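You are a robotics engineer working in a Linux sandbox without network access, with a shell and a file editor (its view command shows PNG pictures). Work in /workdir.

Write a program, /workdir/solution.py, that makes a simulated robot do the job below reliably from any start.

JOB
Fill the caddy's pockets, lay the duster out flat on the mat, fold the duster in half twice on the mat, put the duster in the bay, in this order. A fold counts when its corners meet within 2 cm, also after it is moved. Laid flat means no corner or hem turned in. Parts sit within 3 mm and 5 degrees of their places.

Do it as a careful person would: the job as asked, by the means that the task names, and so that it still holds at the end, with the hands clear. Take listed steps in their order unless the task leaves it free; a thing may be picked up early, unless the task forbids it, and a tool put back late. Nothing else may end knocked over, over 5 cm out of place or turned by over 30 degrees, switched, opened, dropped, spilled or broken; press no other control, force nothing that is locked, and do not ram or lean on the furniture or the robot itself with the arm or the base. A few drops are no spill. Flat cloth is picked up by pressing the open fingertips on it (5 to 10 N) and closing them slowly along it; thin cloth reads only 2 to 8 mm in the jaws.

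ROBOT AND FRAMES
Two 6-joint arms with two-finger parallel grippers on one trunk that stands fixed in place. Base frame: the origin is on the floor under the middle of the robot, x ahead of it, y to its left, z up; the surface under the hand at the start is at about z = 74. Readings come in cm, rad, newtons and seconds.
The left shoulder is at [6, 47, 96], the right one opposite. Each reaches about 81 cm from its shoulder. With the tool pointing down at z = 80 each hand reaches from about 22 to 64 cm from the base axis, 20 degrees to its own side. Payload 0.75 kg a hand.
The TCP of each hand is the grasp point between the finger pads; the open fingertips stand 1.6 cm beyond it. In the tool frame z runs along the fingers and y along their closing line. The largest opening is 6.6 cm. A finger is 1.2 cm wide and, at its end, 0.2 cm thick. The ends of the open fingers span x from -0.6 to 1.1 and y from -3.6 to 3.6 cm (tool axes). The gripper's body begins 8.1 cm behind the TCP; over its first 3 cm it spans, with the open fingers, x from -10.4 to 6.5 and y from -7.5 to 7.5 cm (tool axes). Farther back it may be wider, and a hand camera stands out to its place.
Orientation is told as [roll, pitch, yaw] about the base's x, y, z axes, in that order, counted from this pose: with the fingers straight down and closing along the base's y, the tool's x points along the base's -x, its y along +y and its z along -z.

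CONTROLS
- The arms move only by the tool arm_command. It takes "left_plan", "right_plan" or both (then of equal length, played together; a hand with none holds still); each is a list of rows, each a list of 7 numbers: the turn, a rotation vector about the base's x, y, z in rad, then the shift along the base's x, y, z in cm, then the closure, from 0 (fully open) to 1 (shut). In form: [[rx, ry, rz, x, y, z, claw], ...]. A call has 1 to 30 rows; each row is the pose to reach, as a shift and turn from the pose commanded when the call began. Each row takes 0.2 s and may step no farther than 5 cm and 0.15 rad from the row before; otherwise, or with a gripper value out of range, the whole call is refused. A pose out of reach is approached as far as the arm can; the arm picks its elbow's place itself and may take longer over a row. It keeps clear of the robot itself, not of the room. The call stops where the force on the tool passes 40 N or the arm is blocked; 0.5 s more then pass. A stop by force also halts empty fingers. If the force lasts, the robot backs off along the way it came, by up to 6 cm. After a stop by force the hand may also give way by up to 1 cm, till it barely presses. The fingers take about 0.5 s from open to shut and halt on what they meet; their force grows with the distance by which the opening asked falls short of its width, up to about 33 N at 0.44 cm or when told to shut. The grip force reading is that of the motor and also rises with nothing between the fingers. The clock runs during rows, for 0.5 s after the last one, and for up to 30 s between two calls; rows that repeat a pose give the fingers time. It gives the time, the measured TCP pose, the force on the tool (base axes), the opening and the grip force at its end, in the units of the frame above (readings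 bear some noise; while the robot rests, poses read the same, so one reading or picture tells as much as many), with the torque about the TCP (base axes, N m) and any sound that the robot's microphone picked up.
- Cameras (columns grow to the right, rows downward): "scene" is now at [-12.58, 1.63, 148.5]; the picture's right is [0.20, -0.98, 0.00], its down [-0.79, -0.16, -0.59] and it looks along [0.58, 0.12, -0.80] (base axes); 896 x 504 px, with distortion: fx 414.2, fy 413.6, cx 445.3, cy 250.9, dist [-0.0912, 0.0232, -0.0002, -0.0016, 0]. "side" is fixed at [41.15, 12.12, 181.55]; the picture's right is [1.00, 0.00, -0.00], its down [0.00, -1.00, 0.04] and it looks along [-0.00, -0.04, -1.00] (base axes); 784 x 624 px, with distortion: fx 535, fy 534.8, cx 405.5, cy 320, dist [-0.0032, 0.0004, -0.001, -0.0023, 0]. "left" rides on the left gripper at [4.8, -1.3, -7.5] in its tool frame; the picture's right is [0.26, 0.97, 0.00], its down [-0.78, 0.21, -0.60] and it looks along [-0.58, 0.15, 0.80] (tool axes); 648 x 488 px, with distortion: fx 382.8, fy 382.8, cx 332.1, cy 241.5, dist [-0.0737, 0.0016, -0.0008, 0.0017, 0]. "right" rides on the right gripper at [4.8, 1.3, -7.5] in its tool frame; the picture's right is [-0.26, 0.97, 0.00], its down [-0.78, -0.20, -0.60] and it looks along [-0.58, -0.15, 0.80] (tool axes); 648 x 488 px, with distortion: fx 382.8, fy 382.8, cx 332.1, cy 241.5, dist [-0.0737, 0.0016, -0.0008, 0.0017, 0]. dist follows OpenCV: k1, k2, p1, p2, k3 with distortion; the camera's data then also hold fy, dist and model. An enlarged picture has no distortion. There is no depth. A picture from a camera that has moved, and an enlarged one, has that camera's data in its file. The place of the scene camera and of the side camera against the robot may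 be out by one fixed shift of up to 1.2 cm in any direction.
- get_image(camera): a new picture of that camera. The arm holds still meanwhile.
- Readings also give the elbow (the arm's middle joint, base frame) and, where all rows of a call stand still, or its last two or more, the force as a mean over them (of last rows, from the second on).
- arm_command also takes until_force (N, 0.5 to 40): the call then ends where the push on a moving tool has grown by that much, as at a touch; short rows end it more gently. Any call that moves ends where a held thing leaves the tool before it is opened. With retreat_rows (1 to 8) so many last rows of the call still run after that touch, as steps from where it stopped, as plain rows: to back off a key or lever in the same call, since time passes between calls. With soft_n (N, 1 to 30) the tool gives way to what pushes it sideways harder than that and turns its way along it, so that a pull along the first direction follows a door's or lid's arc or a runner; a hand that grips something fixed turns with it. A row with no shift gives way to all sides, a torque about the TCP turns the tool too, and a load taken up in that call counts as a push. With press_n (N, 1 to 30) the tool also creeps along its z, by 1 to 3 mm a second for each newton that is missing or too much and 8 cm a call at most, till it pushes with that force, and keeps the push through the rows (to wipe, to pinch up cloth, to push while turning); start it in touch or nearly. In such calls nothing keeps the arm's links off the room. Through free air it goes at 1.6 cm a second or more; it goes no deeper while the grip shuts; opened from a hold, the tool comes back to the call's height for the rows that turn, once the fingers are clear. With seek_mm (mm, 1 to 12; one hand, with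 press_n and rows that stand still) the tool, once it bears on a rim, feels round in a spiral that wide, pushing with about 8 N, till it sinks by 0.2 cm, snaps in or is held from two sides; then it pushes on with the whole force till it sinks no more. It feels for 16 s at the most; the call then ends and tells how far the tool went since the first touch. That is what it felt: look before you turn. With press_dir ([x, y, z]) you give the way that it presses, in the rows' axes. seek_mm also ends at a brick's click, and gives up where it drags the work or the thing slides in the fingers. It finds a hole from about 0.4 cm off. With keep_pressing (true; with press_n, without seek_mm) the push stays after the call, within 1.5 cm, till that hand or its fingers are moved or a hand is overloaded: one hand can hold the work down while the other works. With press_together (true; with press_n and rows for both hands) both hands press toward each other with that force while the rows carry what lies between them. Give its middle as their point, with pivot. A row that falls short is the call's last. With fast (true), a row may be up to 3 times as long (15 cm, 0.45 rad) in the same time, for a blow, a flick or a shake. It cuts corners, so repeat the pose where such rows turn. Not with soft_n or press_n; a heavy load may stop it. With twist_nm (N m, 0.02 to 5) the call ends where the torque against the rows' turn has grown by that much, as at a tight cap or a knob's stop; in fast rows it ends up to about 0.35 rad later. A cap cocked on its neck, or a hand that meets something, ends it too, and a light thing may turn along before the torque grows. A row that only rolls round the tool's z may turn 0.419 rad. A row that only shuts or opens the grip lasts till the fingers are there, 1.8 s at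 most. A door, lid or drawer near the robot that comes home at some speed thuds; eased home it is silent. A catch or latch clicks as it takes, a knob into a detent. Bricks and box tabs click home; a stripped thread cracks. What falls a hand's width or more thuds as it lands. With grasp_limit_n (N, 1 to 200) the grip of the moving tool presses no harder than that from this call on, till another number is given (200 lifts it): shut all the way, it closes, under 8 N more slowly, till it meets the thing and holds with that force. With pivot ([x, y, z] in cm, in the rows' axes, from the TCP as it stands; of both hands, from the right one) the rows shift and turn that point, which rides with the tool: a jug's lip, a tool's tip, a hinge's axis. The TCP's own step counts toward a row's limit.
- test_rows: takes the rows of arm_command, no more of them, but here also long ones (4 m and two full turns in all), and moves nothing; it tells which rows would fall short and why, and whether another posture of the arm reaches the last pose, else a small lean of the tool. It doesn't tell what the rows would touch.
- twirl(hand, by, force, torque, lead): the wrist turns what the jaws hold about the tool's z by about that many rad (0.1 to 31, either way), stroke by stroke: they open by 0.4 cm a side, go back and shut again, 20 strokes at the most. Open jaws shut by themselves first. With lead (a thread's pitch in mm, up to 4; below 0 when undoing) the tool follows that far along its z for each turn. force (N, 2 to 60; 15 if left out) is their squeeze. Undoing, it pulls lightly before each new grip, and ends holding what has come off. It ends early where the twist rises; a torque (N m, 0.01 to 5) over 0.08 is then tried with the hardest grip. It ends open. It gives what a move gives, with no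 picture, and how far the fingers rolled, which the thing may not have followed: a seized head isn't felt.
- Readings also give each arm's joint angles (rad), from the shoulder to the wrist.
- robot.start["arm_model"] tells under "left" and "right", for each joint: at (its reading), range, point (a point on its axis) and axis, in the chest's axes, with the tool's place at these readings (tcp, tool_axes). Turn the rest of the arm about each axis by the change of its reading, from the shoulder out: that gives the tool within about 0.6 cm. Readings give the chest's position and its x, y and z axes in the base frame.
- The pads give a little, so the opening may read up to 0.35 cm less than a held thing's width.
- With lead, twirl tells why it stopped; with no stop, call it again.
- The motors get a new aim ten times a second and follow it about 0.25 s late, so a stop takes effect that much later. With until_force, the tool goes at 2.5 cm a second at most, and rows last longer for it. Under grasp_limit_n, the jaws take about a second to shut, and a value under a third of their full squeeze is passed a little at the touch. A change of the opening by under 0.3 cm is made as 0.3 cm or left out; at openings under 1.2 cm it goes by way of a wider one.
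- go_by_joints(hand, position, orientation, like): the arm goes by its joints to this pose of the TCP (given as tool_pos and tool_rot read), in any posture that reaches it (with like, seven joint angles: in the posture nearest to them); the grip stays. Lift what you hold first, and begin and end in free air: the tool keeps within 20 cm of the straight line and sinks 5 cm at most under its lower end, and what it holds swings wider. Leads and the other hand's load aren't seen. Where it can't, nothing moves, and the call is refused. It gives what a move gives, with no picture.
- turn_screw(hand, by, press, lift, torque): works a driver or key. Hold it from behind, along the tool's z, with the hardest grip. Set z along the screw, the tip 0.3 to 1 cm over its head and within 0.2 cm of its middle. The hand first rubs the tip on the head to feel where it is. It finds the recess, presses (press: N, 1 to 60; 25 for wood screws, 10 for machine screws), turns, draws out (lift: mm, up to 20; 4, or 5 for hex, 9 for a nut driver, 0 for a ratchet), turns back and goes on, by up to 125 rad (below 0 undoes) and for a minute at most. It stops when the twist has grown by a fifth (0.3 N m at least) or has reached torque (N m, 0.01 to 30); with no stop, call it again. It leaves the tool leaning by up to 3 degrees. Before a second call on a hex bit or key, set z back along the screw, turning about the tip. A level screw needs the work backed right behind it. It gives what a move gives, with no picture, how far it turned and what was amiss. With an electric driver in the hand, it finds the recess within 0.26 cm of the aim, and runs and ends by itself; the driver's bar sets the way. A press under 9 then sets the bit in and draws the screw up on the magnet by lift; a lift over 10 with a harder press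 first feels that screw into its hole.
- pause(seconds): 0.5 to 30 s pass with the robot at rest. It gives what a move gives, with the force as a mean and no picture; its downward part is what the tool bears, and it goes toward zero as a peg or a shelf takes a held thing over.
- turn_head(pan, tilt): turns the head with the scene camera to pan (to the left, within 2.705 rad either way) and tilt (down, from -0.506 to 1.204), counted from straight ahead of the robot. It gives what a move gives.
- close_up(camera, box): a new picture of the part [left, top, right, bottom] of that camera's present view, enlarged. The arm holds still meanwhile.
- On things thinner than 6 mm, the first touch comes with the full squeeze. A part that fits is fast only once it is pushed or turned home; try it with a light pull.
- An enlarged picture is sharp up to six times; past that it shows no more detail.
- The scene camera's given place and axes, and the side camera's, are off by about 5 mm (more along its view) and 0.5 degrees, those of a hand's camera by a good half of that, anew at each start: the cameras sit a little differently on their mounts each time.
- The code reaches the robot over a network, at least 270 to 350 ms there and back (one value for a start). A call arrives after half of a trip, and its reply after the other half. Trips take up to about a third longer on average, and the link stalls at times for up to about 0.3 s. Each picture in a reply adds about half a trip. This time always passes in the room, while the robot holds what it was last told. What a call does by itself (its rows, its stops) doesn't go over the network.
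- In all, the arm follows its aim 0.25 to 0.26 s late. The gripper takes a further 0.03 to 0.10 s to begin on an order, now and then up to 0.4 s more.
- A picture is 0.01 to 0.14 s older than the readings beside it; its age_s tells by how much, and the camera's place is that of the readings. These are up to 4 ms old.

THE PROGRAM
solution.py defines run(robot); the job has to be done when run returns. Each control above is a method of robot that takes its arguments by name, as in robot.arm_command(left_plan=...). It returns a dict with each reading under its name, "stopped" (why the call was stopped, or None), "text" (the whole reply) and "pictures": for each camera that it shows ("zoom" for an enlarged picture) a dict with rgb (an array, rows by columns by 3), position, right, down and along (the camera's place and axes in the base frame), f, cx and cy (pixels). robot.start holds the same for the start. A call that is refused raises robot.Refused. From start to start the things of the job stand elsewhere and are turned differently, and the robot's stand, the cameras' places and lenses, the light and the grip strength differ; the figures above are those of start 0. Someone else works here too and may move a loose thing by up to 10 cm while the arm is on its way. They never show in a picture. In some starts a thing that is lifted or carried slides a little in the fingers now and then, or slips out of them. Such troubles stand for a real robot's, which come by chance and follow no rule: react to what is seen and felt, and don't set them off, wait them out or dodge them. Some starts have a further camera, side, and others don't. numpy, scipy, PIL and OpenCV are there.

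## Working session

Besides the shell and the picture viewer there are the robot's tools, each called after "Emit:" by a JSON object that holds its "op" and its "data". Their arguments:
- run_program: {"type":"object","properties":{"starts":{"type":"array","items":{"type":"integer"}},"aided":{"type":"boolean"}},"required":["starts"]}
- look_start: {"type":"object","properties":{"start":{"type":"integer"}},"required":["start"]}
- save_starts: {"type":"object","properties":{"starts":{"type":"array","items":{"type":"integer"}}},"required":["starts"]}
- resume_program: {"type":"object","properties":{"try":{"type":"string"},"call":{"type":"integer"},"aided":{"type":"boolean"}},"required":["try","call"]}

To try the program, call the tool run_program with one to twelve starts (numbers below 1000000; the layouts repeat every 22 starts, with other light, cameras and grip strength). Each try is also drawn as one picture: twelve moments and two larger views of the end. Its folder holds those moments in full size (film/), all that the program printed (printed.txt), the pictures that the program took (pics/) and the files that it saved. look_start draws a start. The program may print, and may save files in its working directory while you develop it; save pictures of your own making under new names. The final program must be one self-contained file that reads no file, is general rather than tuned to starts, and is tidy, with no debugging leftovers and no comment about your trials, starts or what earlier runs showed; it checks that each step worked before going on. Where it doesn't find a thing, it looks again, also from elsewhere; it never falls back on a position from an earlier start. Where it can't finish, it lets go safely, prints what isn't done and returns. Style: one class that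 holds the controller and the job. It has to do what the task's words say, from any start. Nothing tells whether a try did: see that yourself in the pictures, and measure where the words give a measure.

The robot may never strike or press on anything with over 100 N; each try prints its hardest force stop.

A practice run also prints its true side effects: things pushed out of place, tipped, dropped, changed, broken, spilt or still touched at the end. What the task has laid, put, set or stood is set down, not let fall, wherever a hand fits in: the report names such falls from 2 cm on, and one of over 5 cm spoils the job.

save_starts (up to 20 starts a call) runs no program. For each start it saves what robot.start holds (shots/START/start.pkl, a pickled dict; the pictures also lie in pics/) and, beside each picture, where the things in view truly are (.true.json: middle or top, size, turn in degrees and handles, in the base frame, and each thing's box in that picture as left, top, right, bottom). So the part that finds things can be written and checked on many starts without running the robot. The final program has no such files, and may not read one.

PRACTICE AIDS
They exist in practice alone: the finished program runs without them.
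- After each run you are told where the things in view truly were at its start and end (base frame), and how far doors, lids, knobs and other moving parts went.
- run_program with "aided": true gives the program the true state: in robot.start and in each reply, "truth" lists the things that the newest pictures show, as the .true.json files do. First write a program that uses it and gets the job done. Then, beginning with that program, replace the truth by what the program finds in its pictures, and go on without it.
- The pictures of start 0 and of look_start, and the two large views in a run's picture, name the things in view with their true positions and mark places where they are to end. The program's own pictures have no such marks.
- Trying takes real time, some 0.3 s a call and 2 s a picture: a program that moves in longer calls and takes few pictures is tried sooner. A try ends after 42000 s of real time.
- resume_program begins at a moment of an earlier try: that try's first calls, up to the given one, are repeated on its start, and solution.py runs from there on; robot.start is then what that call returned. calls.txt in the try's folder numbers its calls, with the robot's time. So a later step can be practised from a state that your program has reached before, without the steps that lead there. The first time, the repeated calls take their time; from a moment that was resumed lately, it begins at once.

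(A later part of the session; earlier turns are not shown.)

View /workdir/v/s.png

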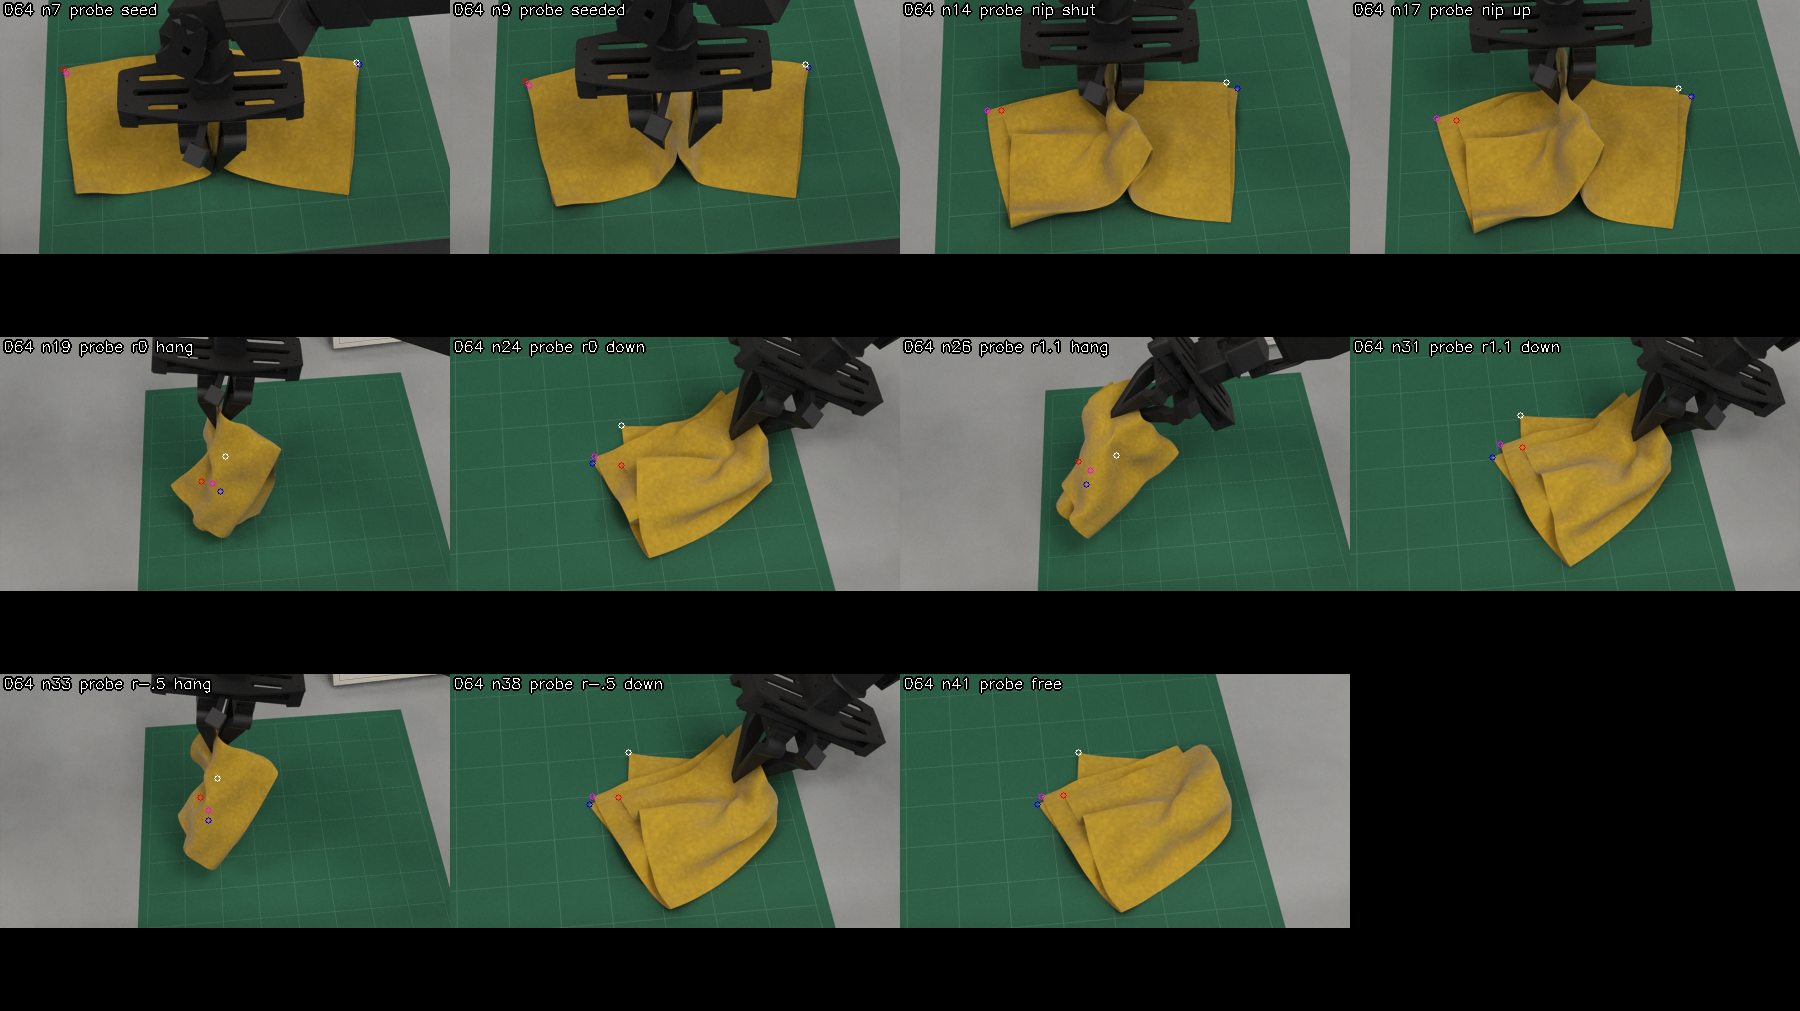

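```bash
cd /workdir; ls; wc -l src/*.py; cat src/f_duster.py
```

```text
cache
dev
pics
runs
shots
solution.py
src
start0
v
  397 src/a_geom.py
  177 src/b_cloth.py
  322 src/c_parts.py
  202 src/d_ctrl.py
  295 src/e_caddy.py
  513 src/f_duster.py
 1906 total

    # ------------------------------------------------------------ handling cloth

    first_force, hem_along = 4, 3.3

    def tip(self, hand):
        place, axes = self.pose(hand)
        return place + tip_offset(axes)

    def is_clear(self, place, axes, gap):
        """Whether the gripper keeps off the table, the robot's deck and the back of the bench."""
        points = body(place, axes, gap)
        x, height = points[:, 0], points[:, 2] - TABLE
        base = min(norm(points[:, :2] - arm.shoulder[:2]).min() for arm in self.arms.values())
        return not (np.any(height[16:] < 0.7) or np.any((x < 18.3) & (height < 9.5)) or base < 11.8
                    or np.any((x > self.mat.centre[0] + 22 + 0.3 * height) & (height < 28)))

    def stance(self, hand, spot, yaw, lean=0.0, gap=4.5, roll=0.0):
        """A pose with the fingertips at the spot, leaning as near to the given angle as can be."""
        blocks = [block for block in self.blocks() if block[2] > FLOOR]
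        for tried in sorted(np.arange(-0.5, 0.78, 0.06), key=lambda angle: abs(angle - lean)):
            pose = tip_pose(spot, tool_axes(yaw, tried, roll))
            if reaches(self.arms[hand], *pose) and self.is_clear(*pose, gap) and clearance(body(*pose, gap), blocks) > 0.8:
                return pose
        return None

    def reaching(self, hand, spot, height, axes, ahead=(1.0, 0.0)):
        """A pose with the fingertips at the spot. As far as need be, they tip ahead or away from the shoulder."""
        spot = at_height(spot, height)
        out = unit((spot - self.arms[hand].shoulder)[:2])
        twist = wrap(heading(out) - heading(-across(axes[:2, 1])))
        for short, (tip, tilt, share) in product(np.arange(0, 30, 1.5), WAYS_TO_REACH):
            tipped = turn(level(-tilt * across(out))) @ turn(level(-tip * across(ahead))) @ about_z(share * twist) @ axes
            pose = tip_pose(spot - level(short * out), tipped)
            if reaches(self.arms[hand], *pose) and self.is_clear(*pose, 0.0):
                return pose
        return self.goal(hand)

    def carry(self, paths, speed=14.0, **options):
        """Lead the fingertips through waypoints (spot, height, axes)."""
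        return self.travel({hand: [self.reaching(hand, *point) for point in path] for hand, path in paths.items()},
                           speed=speed, **options)

    def lay_down(self, paths, speed=14.0):
        """Carry the fingertips down through waypoints, making up on the way for how high they really are."""
        for points in zip(*paths.values()):
            poses = {hand: self.reaching(hand, *point) for hand, point in zip(paths, points)}
            self.travel({hand: [(place + (self.goal(hand)[0] - self.pose(hand)[0]) * UP, axes)]
                         for hand, (place, axes) in poses.items()}, speed=speed)

    def correct(self, poses, deeper=0.0):
        """Add what the tools lack of these poses to their command."""
        paths = {}
        for hand, (place, axes) in poses.items():
            now, goal = self.pose(hand), self.goal(hand)
            paths[hand] = [(goal[0] + place - now[0] - deeper * UP, axes @ now[1].T @ goal[1])]
        self.travel(paths, speed=6, rest=1)

    def come_down(self, poses, gap, clear=8.0):
        """Bring open fingers over these poses, and gently down into them."""
        paths = {}
        for hand, (place, axes) in poses.items():
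            start = self.goal(hand)[0]
            paths[hand] = [(np.r_[start[:2], max(start[2], place[2] + clear)],), (place + clear * UP, axes, gap),
                           (place + 1.5 * UP,)]
        self.travel(paths, rest=1)
        self.correct(poses, -0.6)
        self.correct(poses)

    def gather(self, slides, **options):
        """Shut the fingers slowly along the cloth, while each hand slides as given."""
        paths = {}
        for hand, slide in slides.items():
            place, gap = self.goal(hand)[0], self.gap[hand]
            steps = [gap] * (4 if options else 1) + list(np.arange(gap - 0.65, 1.6, -0.65)) + [1.3, 0.55, 0.0]
            paths[hand] = [(place + slide * (1 - step / gap), None, step) for step in steps]
        self.travel(paths, **options)

    def holds_cloth(self, hand):
        return self.opening(hand) > 0.08

    def take_up(self, hands):
        """Raise a pinch a little, and grip anew where the fingers have jammed short of full force."""
        low = {hand: self.pose(hand)[0] for hand in hands}
        self.travel({hand: [(self.goal(hand)[0] + 2.8 * UP,)] for hand in hands}, speed=8, rest=1)
        for hand in hands:
            self.aim[hand][0][2] = self.reading(hand)[0][2] + 0.7
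        for _ in range(3):
            weak = [hand for hand in hands if self.holds_cloth(hand) and self.state[hand + "_grasp_force"] < 12]
            if not weak:
                break
            self.travel({hand: [(low[hand] + 0.3 * UP,), (), (None, None, 1.3), (None, None, 0.0), self.goal(hand)]
                         for hand in weak}, rest=1)

    def pinch(self, poses, gap=4.5, inward=None):
        """Press the open fingertips on the cloth and pinch it up. True if every hand has it.

        Of two hands, each keeps its inner finger still, so that they don't pull against one another.
        A hand that comes up empty tries again, harder, and a little nearer to the inward point.
        """
        middle, empty = np.mean([place for place, _ in poses.values()], 0), dict(poses)
        for force in (self.first_force, 7, 9):
            self.come_down(empty, gap)
            self.gather({hand: level(axes[:, 1]) * (axes[:, 1] @ unit(level(middle - place))) * (gap / 2 - 0.1)
                         for hand, (place, axes) in empty.items()}, press_n=force, press_dir=[0, 0, -1])
            self.take_up(empty)
            empty = {hand: (place if inward is None else place + level(unit(inward - place[:2])), axes)
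                     for hand, (place, axes) in empty.items() if not self.holds_cloth(hand)}
            if not empty:
                break
        return all(map(self.holds_cloth, poses))

    def straddle(self, hand, pose, gap):
        """Shut the fingers on what stands up between them, without pressing on the cloth below."""
        self.come_down({hand: pose}, gap, 5.0)
        self.gather({hand: 0.0})
        self.take_up([hand])

    def smooth_out(self, sweeps, further=0.0):
        """Set pinches down and open the fingers along the cloth, so that it lies flat again."""
        self.correct({hand: (self.pose(hand)[0] + (TABLE + 0.15 - self.tip(hand)[2]) * UP, self.pose(hand)[1])
                      for hand in sweeps}, 0.3)
        self.travel({hand: [(self.goal(hand)[0] + level(sweep), None, 4.5)] for hand, sweep in sweeps.items()}, rows=4, rest=1)
        if further:
            self.travel({hand: [(self.goal(hand)[0] + [0, further * SIDE[hand], 0],)] for hand in sweeps}, speed=6, rest=1)
        self.park(*sweeps)

    def put_back(self, *hands):
        self.smooth_out({hand: np.zeros(2) for hand in hands})

    def let_go(self, hands, sweep):
        """Open the fingers and draw them out of a crease, tipping it over."""
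        paths = {}
        for hand in hands:
            place = self.goal(hand)[0]
            paths[hand] = [(None, None, 2.0), (place + 1.3 * UP,), (place + np.r_[sweep, 1.8], None, 3.0),
                           (place + np.r_[1.2 * sweep, 7],)]
        self.travel(paths, speed=8)
        self.park(*hands)

    # ------------------------------------------------------------ opening the duster

    def see_duster(self):
        """The duster's outline and shape from an enlarged picture, looking round for it if need be."""
        bench, region = square(self.mat.centre, [25, 62]), square(self.work_centre(False), [25, 30])
        for _ in range(3):
            duster = find_duster(self.scene(at_height(region, 0.0)), bench)
            if duster and duster.whole:
                break
            duster = find_duster(self.scene(), bench)
            if duster:
                region = square(duster.centre, 27)
        return duster

    def work_centre(self, on_mat=True):
        """The place for the open duster that both arms reach best: wholly on the mat, or anywhere near it."""
        room = np.full(2, MAT_HALF - CLOTH / 2 - 1.5) if on_mat else np.array([5.5, 14.0])
        return np.clip([43.5, 0.0], self.mat.centre - room, self.mat.centre + room)

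    def pinch_near(self, hand, duster, tip, yaw, lean=0.0, within=1.5, room=0.95):
        """The best pinch at a tip of the outline, with both fingertips this far on the cloth, and its cost."""
        offsets = np.mgrid[-7:7.1:0.35, -7:7.1:0.35].reshape(2, -1).T
        middles = tip.spot + offsets[depth_in(duster.outline, tip.spot + offsets) > room + 0.3]
        parallax = np.clip(4 * tip.rough - 0.6, 0, 1.5) * unit(tip.spot - duster.view.place[:2])
        options = []
        for change in np.linspace(-within, within, 13):
            ends = square([0, 0], [0.6, 2.1], yaw + change)
            depth = depth_in(duster.outline, middles + np.vstack([ends, ends + parallax])[:, None]).min(0)
            costs = norm(middles - tip.spot) + 6 * np.maximum(room - depth, 0)
            if len(costs):
                options.append((costs.min() + 3 * abs(change) / (1 + within), middles[costs.argmin()], yaw + change))
        for cost, middle, facing in sorted(options, key=lambda option: option[0]):
            pose = self.stance(hand, at_height(middle, 0.3), facing, lean)
            if pose:
                return Bag(pose=pose, cost=cost)
        return None

    def pinch_pair(self, duster, tips, **options):
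        """Pinches for both hands at two tips, or None. They close along their line if there is room for it."""
        line = np.pi / 2 + wrap(heading(tips[LEFT].spot - tips[RIGHT].spot) - np.pi / 2)
        if abs(line - np.pi / 2) > 1.9:
            return None
        for facing, lean in ((False, 0.0), (True, 0.3), (True, 0.7)):
            grips = {hand: self.pinch_near(hand, duster, tips[hand], line - np.pi * ((hand == LEFT) if facing else 0.5),
                                           lean, **options) for hand in SIDE}
            if all(grips.values()):
                left, right = (grip.pose for grip in grips.values())
                if cdist(body(*left, 4.5), body(*right, 4.5)).min() > 3 and (facing or norm(left[0] - right[0]) > 21):
                    return Bag(poses={LEFT: left, RIGHT: right}, facing=facing, costs=[grip.cost for grip in grips.values()])
        return None

    def hem_pinches(self, duster, shape):
        """Pinches on the near hem of a duster that is mostly open, just in from its corners, or None."""
        if duster.area < 0.76 * CLOTH ** 2 or shape.skew > 0.35 or shape.sides[1] < CLOTH - 3:
            return None
        tips = {}
        for hand, corner in ((LEFT, 1), (RIGHT, 2)):
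            along = unit(shape.corners[3 - corner] - shape.corners[corner])
            axes = np.array([along, SIDE[hand] * across(along)])
            near = duster.outline[norm(duster.outline - shape.corners[corner]) < shape.blunt[corner] + 3]
            tips[hand] = Bag(spot=((near @ axes.T).min(0) + [self.hem_along, 1.1]) @ axes, rough=0.0)
        return self.pinch_pair(duster, tips, within=0.4, room=0.3)

    def best_pair(self, duster, tips, whim):
        """The best two-handed pass that the arms can make, or None. With some whim it isn't always the same."""
        pairs = [(pair_merit(duster, a, b) + whim * self.dice.random(), a, b)
                 for a, b in permutations(tips, 2) if norm(a.spot - b.spot) > 14]
        best = None
        for merit, a, b in sorted(pairs, key=lambda pair: -pair[0])[:24]:
            hold = self.pinch_pair(duster, {LEFT: a, RIGHT: b}) if best is None or merit > best.merit else None
            if hold:
                hold.merit = merit - 0.02 * sum(max(cost - 3.5, 0) for cost in hold.costs)
                hold.way = np.sign((duster.centre - a.spot) @ across(a.spot - b.spot))
                if best is None or hold.merit > best.merit:
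                    best = hold
        return best

    def best_single(self, duster, tips):
        """The tip that is most likely a corner, as a hand and its pinch."""
        for tip in sorted(tips, key=lambda tip: -tip.odds - 0.02 * norm(tip.spot - duster.centre)):
            for hand in SIDE:
                grip = self.pinch_near(hand, duster, tip, heading(tip.spot - self.arms[hand].shoulder[:2]))
                if grip:
                    return hand, grip.pose
        return None

    def apart(self, hold, lines):
        """Waypoints for both hands at the ends of level lines (centre, height, and heading if not along y)."""
        paths, lean = {hand: [] for hand in SIDE}, float(np.interp(hold.width, [12, 22], [0.75, 0.3]))
        for (centre, height, *line), hand in product(lines, SIDE):
            line = line[0] if line else np.pi / 2
            axes = tool_axes(line - np.pi * (hand == LEFT), lean) if hold.facing else tool_axes(line - np.pi / 2)
            paths[hand].append((centre + SIDE[hand] * hold.width / 2 * toward(line), height, axes))
        return paths

    def hand_span(self):
        return float(norm(self.tip(LEFT) - self.tip(RIGHT)))

    def hang_between(self, hold, centre, height, **options):
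        """Lift what both hands hold, and swing it square to the robot."""
        left, right = self.tip(LEFT)[:2], self.tip(RIGHT)[:2]
        start, twist = (left + right) / 2, wrap(heading(left - right) - np.pi / 2)
        hold.width = self.hand_span() + 0.8
        self.carry(self.apart(hold, [(start + part ** 2 * (centre - start), part * height, np.pi / 2 + twist * (1 - part ** 2))
                                     for part in np.linspace(0.25, 1, 4)]), **options)

    def pull_taut(self, hold, centre, height):
        """Draw the hands apart till the cloth holds them back."""
        while hold.width < 42 and hold.width - self.hand_span() < 1.7 and all(map(self.holds_cloth, SIDE)):
            hold.width += 2.0
            self.carry(self.apart(hold, [(centre, height)]), rest=1)
        hold.width = self.hand_span() + 0.8

    def spread(self, duster, hold, way, on_mat):
        """Hang the duster between both hands and lay it down, moving this way along x."""
        if not self.pinch(hold.poses, 4.5 if hold.facing else 4.3, duster.centre):
            self.put_back(*SIDE)
            return
        way = np.array([way, 0])
        self.hang_between(hold, self.work_centre(False) - 8 * way, 30.0)
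        self.pull_taut(hold, self.work_centre(False) - 8 * way, 30.0)
        end = self.work_centre(on_mat) + (CLOTH / 2 - (4.8 if hold.facing else 1.2)) * way
        end[1] = max(end[1], self.mat.centre[1] - 25 + hold.width / 2)
        self.laid = [end + [0, side * hold.width / 2] for side in (1, -1)]
        self.carry(self.apart(hold, [(end - 31 * way, 28.0)]), rest=3)
        self.lay_down(self.apart(hold, [(end - 17 * way, 15.0), (end - 4.5 * way, 4.2)]))
        hold.width -= 0.0 if hold.facing else min(2.4, hold.width - 17.5)
        self.lay_down(self.apart(hold, [(end, 1.0)]))
        if hold.facing:
            self.smooth_out({hand: 2.6 * way for hand in SIDE})
        else:
            self.smooth_out({hand: 0.8 * way + [0, 2 * SIDE[hand]] for hand in SIDE}, 1.5)

    def trail(self, duster, hand, pose):
        """Hang the duster from one pinch, so that it untwists, and trail it across the bench."""
        if not self.pinch({hand: pose}, inward=duster.centre):
            self.park(hand)
            return
        start, end = self.work_centre(False) + {LEFT: [[1, -16], [-6, 22]], RIGHT: [[11, 14], [-10, -12]]}[hand]
        axes = tool_axes(heading(start - self.arms[hand].shoulder[:2]))
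        self.carry({hand: [(self.tip(hand), 15.0, pose[1]), ((self.tip(hand)[:2] + start) / 2, 36.0, axes),
                           (start, 36.0, axes)]}, speed=16)
        self.lay_down({hand: [(start + part * (end - start), height, axes)
                              for part, height in ((0.5, 19.0), (0.9, 4.5), (1.0, 1.5))]})
        self.smooth_out({hand: 1.5 * unit(end - start)})
        self.laid = [end, end]

    def bend_back(self, shape, corner):
        """Grip a corner that stands up by its faces and bend it the other way, so that it stays flat."""
        inward, options = bisector(shape, corner), []
        spot = shape.corners[corner] + 1.9 * inward
        for hand, side in product(SIDE, (1, -1)):
            yaw, shoulder = heading(side * across(inward)), self.arms[hand].shoulder[:2]
            pose, twist = self.stance(hand, at_height(spot, 0.45), yaw, gap=5.0), abs(wrap(yaw - heading(spot - shoulder)))
            if pose and twist < 2.2:
                options.append((twist + 3 * abs(pose[1][2, 0]) + 0.05 * norm(spot + 12 * inward - shoulder), hand, pose))
        if not options:
            return False
        _, hand, pose = min(options, key=itemgetter(0))
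        self.straddle(hand, pose, 5.0)
        if not self.holds_cloth(hand):
            self.park(hand)
            return True
        for stroke in (((2, 6), (8, 6), (12, 2), (13, 0.7)), ((9, 5), (3, 4.5), (-0.5, 2), (-0.5, 0.8))):
            points = [(spot + reach * inward, height, pose[1]) for reach, height in stroke]
            self.carry({hand: points[:-1]}, speed=12)
            self.lay_down({hand: points[-1:]}, 6)
        self.let_go([hand], -1.5 * inward)
        return True

    def open_further(self, duster, passes):
        """One pass toward a flat duster, chosen by how it lies and by the passes before it. Its kind.

        A corner or hem that is tucked under stays so until the duster has been turned over.
        """
        shape, kinds = duster.shape, [kind for kind, _ in passes]
        corner = standing_corner(duster, shape)
        if corner is not None and "bend" not in kinds[-1:] and self.bend_back(shape, corner):
            return "bend"
        circling = len(kinds) >= 9 and "rough" not in kinds[-9:]
        hold = None if circling or self.laid is None else self.hem_pinches(duster, shape)
        if hold:
            trailing = cdist(shape.corners, np.linspace(*self.laid, 20)).min(1) > 15
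            tucked = np.any(shape.blunt[trailing] > 1.15) and kinds[-1:] != ["turn"]
            turning = tucked or [kind for kind in kinds if kind != "bend"][-2:] == ["hem", "hem"]
            self.spread(duster, hold, 1 if turning else -1, not turning)
            return "turn" if turning else "hem"
        areas = [area for _, area in passes[-3:]]
        stuck = len(areas) == 3 and duster.area < min(areas[0] + 20, 0.7 * CLOTH ** 2) and "trail" not in kinds[-3:]
        tips = outline_tips(duster, self.laid)
        hold = None if stuck or self.laid is None else self.best_pair(duster, tips, 0.1 * min(kinds[-3:].count("rough"), 2))
        if hold:
            self.spread(duster, hold, hold.way, False)
            return "rough"
        single = self.best_single(duster, tips)
        if single:
            self.trail(duster, *single)
        return "trail"

    def lay_flat(self):
        """Open the duster pass by pass till it lies flat on the mat. The pinches for its first fold, or None."""
        passes = []
        while self.has_time():
            duster = self.see_duster()
            if duster is None:
                return None
            poses = self.first_fold_pinches(duster.shape)
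            if poses:
                return poses
            passes.append((self.open_further(duster, passes), duster.area))
        return None

    def has_time(self):
        return self.state["t"] < TIME_LIMIT

    # ------------------------------------------------------------ folding

    def is_on_mat(self, shape):
        return bool(np.abs((shape.corners - self.mat.centre) @ about_z(self.mat.yaw)[:2, :2]).max() < MAT_HALF + 0.5)

    def first_fold_pinches(self, shape):
        """Pinches at both ends of the flat duster's middle line, or None if it doesn't lie right."""
        if not (has_shape(shape, CLOTH, CLOTH, 1.15) and self.is_on_mat(shape) and abs(shape.yaw) < 0.35):
            return None
        ends = {LEFT: shape.corners[:2].mean(0), RIGHT: shape.corners[2:].mean(0)}
        line = heading(ends[LEFT] - ends[RIGHT])
        poses = {hand: self.stance(hand, at_height(ends[hand] - 2.2 * SIDE[hand] * toward(line), 0.3),
                                   line - np.pi * (hand == LEFT), 0.3) for hand in SIDE}
        return poses if all(poses.values()) else None

    def fold_lengthwise(self, poses):
        """Hang the duster from its middle line and lay it down with the crease toward the robot."""
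        if not self.pinch(poses):
            self.put_back(*SIDE)
            return
        hold, end = Bag(facing=True), np.array([max(self.mat.centre[0] - 14, 34.0), self.work_centre()[1]])
        self.hang_between(hold, end + [19, 0], 15.5, speed=10, rest=3)
        self.lay_down(self.apart(hold, [(end + [back, 0], height)
                                        for back, height in ((14, 11.5), (8, 9.5), (1.5, 4.5), (0, 3.2), (0, 1.0))]), 10)
        self.let_go(SIDE, np.array([-3.5, 0]))
        self.laid = [end + [0, side * hold.width / 2] for side in (1, -1)]

    def lead_packet(self, hand, end, yaw, points, speed=10):
        """Lead the packet by its crease toward an end, through points (distance before it, height, roll)."""
        left = across(toward(yaw))
        self.lay_down({hand: [(end + back * left, height, tool_axes(yaw, 0.0, roll), -SIDE[hand] * left)
                              for back, height, roll in points]}, speed)

    def fold_across(self, strip, roll=0.6):
        """Fold the strip in half toward the caddy.

        A pinch takes only the upper layer, except at the crease. So a ridge is raised there first;
        it runs across both layers, and the fingers then close on it at the strip's middle.
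        """
        hand, middle = LEFT if strip.centre[1] > 3 else RIGHT, strip.corners.mean(0)
        crease = strip.corners[1:3].mean(0) + 1.2 * toward(strip.yaw)
        crease = self.stance(hand, at_height(crease, 0.3), strip.yaw, gap=6.5)
        ridge = self.stance(hand, at_height(middle, 0.45), strip.yaw)
        if not (crease and ridge and self.pinch({hand: crease}, 6.5, middle)):
            self.park(hand)
            return
        self.travel({hand: [(crease[0] + 4 * UP,), (crease[0] + 0.5 * UP,), (None, None, 2.0), (crease[0] + 6 * UP,)]}, speed=7)
        self.straddle(hand, ridge, 4.5)
        if self.opening(hand) < 0.32:
            self.put_back(hand)
            return
        end = np.maximum(self.mat.centre - [9.5, 7], [37, 6 if hand == LEFT else -30])
        self.carry({hand: [(middle, 11.0, ridge[1]), (end + [0, 22], 16.0, tool_axes(0.0), (0, -SIDE[hand]))]}, speed=10, rest=3)
        self.lead_packet(hand, end, 0.0, ((19, 12.5, 0.3 * roll), (7, 8.5, 0.7 * roll), (1.5, 3.4, roll), (0, 1.2, roll)))
        self.let_go([hand], np.array([0, -3.5]))
        self.laid = [end + [side * CLOTH / 4, 0] for side in (1, -1)]

    def see_shape(self):
        duster = self.see_duster()
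        return duster and duster.shape

    def fold_twice(self):
        """Lay the duster flat and fold it, beginning anew where a fold goes wrong. The packet's shape, or None."""
        for poses in iter(self.lay_flat, None):
            self.fold_lengthwise(poses)
            shape = self.see_shape()
            for _ in range(3):
                if not (shape and is_strip(shape) and self.is_on_mat(shape)):
                    break
                self.fold_across(shape)
                shape = self.see_shape()
                if shape and is_packet(shape) and self.is_on_mat(shape):
                    return shape
        return None

    # ------------------------------------------------------------ stowing

    def bay_centre(self):
        return placed(self.caddy, [BAY_MIDDLE, 0, 0])[:2]

    def scoop(self, hand, packet, floor=0.0, along=0.0):
        """Grip all layers of the packet at its last crease: one finger slides under it as the two close."""
        inward = across(toward(packet.yaw))
        spot = packet.corners[2:].mean(0) + 1.45 * inward + (along - 0.4) * toward(packet.yaw)
        pose = self.stance(hand, at_height(spot, floor + 0.25), packet.yaw, roll=0.11)
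        if pose is None:
            return False
        self.come_down({hand: pose}, 4.5)
        self.correct({hand: pose}, 0.5)
        self.gather({hand: level(2.25 * inward)})
        self.take_up([hand])
        if self.opening(hand) < 0.32:
            self.put_back(hand)
            return False
        return True

    def lay_in_bay(self, packet, height=7.0, roll=0.6, along=0.0):
        """Lead the packet low over the bench, so that its layers keep together, and into the bay."""
        yaw, start = heading(self.caddy[1][:, 0]), self.tip(RIGHT)[:2]
        end = self.bay_centre() - 4.3 * across(toward(yaw)) + (along - 0.4) * toward(yaw)
        self.carry({RIGHT: [(start + [0.2 * (end[0] - start[0]), -3], 4.0, tool_axes(packet.yaw, 0.0, roll / 2), (0, 1)),
                            ([end[0], max(start[1] - 14, end[1] + 25)], height - 1, tool_axes(yaw, 0.0, roll), (0, 1))]}, speed=10)
        self.lead_packet(RIGHT, end, yaw, ((20, height, roll), (height + 1, height, roll), (2.5, 4.6, roll), (0, 1.7, roll)), 9)
        self.let_go([RIGHT], -2.0 * across(toward(yaw)))

    def see_in_bay(self):
        """The duster in the bay as the hand's camera shows it, or None."""
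        bay, yaw = self.bay_centre(), heading(self.caddy[1][:, 0])
        self.move(RIGHT, *self.viewpoint(RIGHT, bay), FULL_GAP, speed=22, rest=3)
        duster = find_duster(self.glance(RIGHT), square(bay + toward(yaw), BAY_HALF + 2, yaw), FLOOR + 0.4)
        self.park(RIGHT)
        return duster

    def is_stowed(self):
        """Whether the folded duster lies within the bay."""
        duster = self.see_in_bay()
        if duster is None:
            return False
        over = np.abs((duster.outline - self.bay_centre()) @ self.caddy[1][:2, :2]) - BAY_HALF
        return over.max() < 0.5 and is_packet(duster.shape)

    def stow(self, shape):
        """Put the packet in the bay, taking it up again while it stays folded. True once it lies there."""
        for _ in range(4):
            if self.locate_caddy() and self.scoop(RIGHT, shape):
                self.lay_in_bay(shape)
                if self.is_stowed():
                    return True
            shape = self.see_shape()
            if not (shape and is_packet(shape)):
                break
        return False

    # ------------------------------------------------------------ the whole job

    def prepare(self):
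        """Level the scene camera and calibrate both arms on the mat."""
        self.park(LEFT, RIGHT)
        if not self.find_table():
            return False
        for hand in (RIGHT, LEFT):
            calibrated = self.calibrate(hand)
            self.park(hand)
            if not calibrated:
                return False
        return True

    def work(self):
        """Do the steps in their order, and tell what is left undone."""
        if not self.prepare():
            return ["all of the job: the mat wasn't seen well enough"]
        undone_steps = [] if self.fill_caddy() else ["filling the caddy's pockets"]
        if self.caddy is None:
            return ["all of the job: the caddy wasn't found"]
        for packet in iter(self.fold_twice, None):
            if self.stow(packet):
                return undone_steps
        return undone_steps + ["laying the duster flat, folding it and putting it in the bay"]
```

```bash
cd /workdir; ls dev; cat dev/q7.py dev/q8.py dev/q9.py
```

```text
__pycache__
b_044.py
build.py
byv.py
cal.pkl
cl.py
cl2.py
cl3.py
corner.py
crep.py
dbg.py
ear.py
f1tab.py
f_044.py
f_old.py
fake.py
full.py
job.py
job_050.py
job_052.py
last.py
lib.py
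mk.py
multi.py
pa.py
pick.py
ps.py
pv.py
q1.py
q2.py
q3.py
q4.py
q5.py
q6.py
q7.py
q8.py
q9.py
rep.py
sheet.py
st2.py
states.py
t1.py
t10.py
t11.py
t12.py
t13.py
t14.py
t15.py
t16.py
t17.py
t18.py
t19.py
t2.py
t20.py
t21.py
t22.py
t23.py
t24.py
t25.py
t26.py
t27.py
t28.py
t29.py
t3.py
t30.py
t31.py
t32.py
t4.py
t5.py
t6.py
t7.py
t8.py
t9.py
tipdata.py
vis0.py
x1.py
x2.py
x3.py
x4.py
y1.py
z1.py
z2.py
z3.py
z4.py
from q6 import *
class Q7(Q6):
    def nip(s,h,spot,yaw,gap=6.5,force=3,slide=0.,roll=0.,floor=0.,tag='nip'):
        pose=s.stance(h,at_height(spot,floor+.4),yaw,gap=gap,roll=roll); s.come_down({h:pose},gap,6.)
        g=s.goal(h)[0]; v=level(across(toward(yaw))); rows=lambda W:[(g+slide*v*(1-w/gap),None,w) for w in W]
        s.travel({h:rows([gap]*4+list(np.arange(gap-.65,1.6,-.65))+[1.3,.55,0.])},press_n=force,press_dir=[0,0,-1])
        if s.opening(h)>.7: s.note('  reshut',s.opening(h)); s.move(h,gap=0.,rest=2)
        s.look(h,tag+' shut',spot); s.take_up([h]); s.look(h,tag+' up',spot); return pose
    def hang_lay(s,h,end,yaw=0.,floor=0.,roll=.6,tag='',wall=0.):
        v=across(toward(yaw)); a=s.tip(h)[:2]
        s.carry({h:[(a,11.,s.goal(h)[1]),(end+22*v,16.+wall,tool_axes(yaw),(0,-SIDE[h]))]},speed=10,rest=3); s.pic(tag+' hang',end+20*v,15.)
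        s.lead_packet(h,end,yaw,((19,12.5,.3*roll),(7,8.5,.7*roll),(1.5,3.4,roll),(0,1.2+floor,roll))); s.pic(tag+' down',end+6*v)
        s.let_go([h],-3.*v); s.pic(tag+' free',end+6*v)
def main(j):
    sh=strip_state(j); h=R_; u=toward(sh.yaw); c=sh.corners[1:3].mean(0)+8.3*u
    j.nip(h,c,sh.yaw); j.hang_lay(h,np.array([38.,-14.]),tag='f2')
    p=j.see_shape(); v=across(toward(p.yaw))
    j.nip(h,p.corners[2:].mean(0)+(4.8-3.25)*v+.7*toward(p.yaw),p.yaw,slide=3.25,roll=.05,tag='scoop')
    j.bay2(p); j.pic('bay',j.bay_centre())
from q7 import *
class Q8(Q7):
    def seed(s,h,sh,lift=4.):
        u=toward(sh.yaw); c=sh.corners[1:3].mean(0); P=s.stance(h,at_height(c+1.2*u,.3),sh.yaw,gap=6.5)
        s.pinch({h:P},6.5,c+7*u); s.look(h,'seed',c+7*u)
        s.travel({h:[(P[0]+lift*UP,),(P[0]+.5*UP,),(None,None,2.),(P[0]+6*UP,)]},speed=9); s.look(h,'seeded',c+7*u)
def main(j):
    sh=strip_state(j); h=R_; u=toward(sh.yaw); c=sh.corners[1:3].mean(0)+8.*u
    j.seed(h,sh); j.nip(h,c,sh.yaw)
    if j.opening(h)<.28: return
    j.hang_lay(h,np.array([38.,-14.]),tag='f2')
    if j.spread_of()>4: return
    p=j.see_shape(); v=across(toward(p.yaw))
    j.nip(h,p.corners[2:].mean(0)+(4.8-3.25)*v+.7*toward(p.yaw),p.yaw,slide=3.25,roll=.05,tag='scoop')
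    j.bay2(p); j.pic('bay',j.bay_centre())
from q8 import *
class Q9(Q8):
    def hang_len(s,h): return s.tip(h)[2]-s.corners()[:,2].min()
    def relay(s,h,end,roll,tag,end_roll=.6,drag=10.,fast=10):
        v=np.array([0,1.]); a=s.tip(h)[:2]; ax=lambda r:tool_axes(0.,0.,r); ah=(0,-SIDE[h])
        s.carry({h:[((a+end+20*v)/2,10.,ax(roll/2),ah),(end+(drag+11)*v,14.5,ax(roll),ah)]},speed=14,rest=3); s.pic(tag+' hang',end+20*v,14.); L=s.hang_len(h); s.note('   hang length %.1f'%L)
        s.lead_packet(h,end,0.,((drag+10,L+.3,roll),(9,L-3.,roll),(1.5,3.4,end_roll),(0,1.2,end_roll)),fast); s.pic(tag+' down',end+6*v)
def main(j):
    sh=strip_state(j); h=R_; u=toward(sh.yaw); c=sh.corners[1:3].mean(0)+10.5*u
    j.seed(h,sh,5.5); j.nip(h,c,sh.yaw)
    if j.opening(h)<.26: return
    end=np.array([40.,-18.])
    j.relay(h,end,0.,'r0'); j.relay(h,end,1.1,'r1.1'); j.relay(h,end,-.5,'r-.5')
    j.let_go([h],np.array([0,-3.])); j.pic('free',end+[0,6])
```

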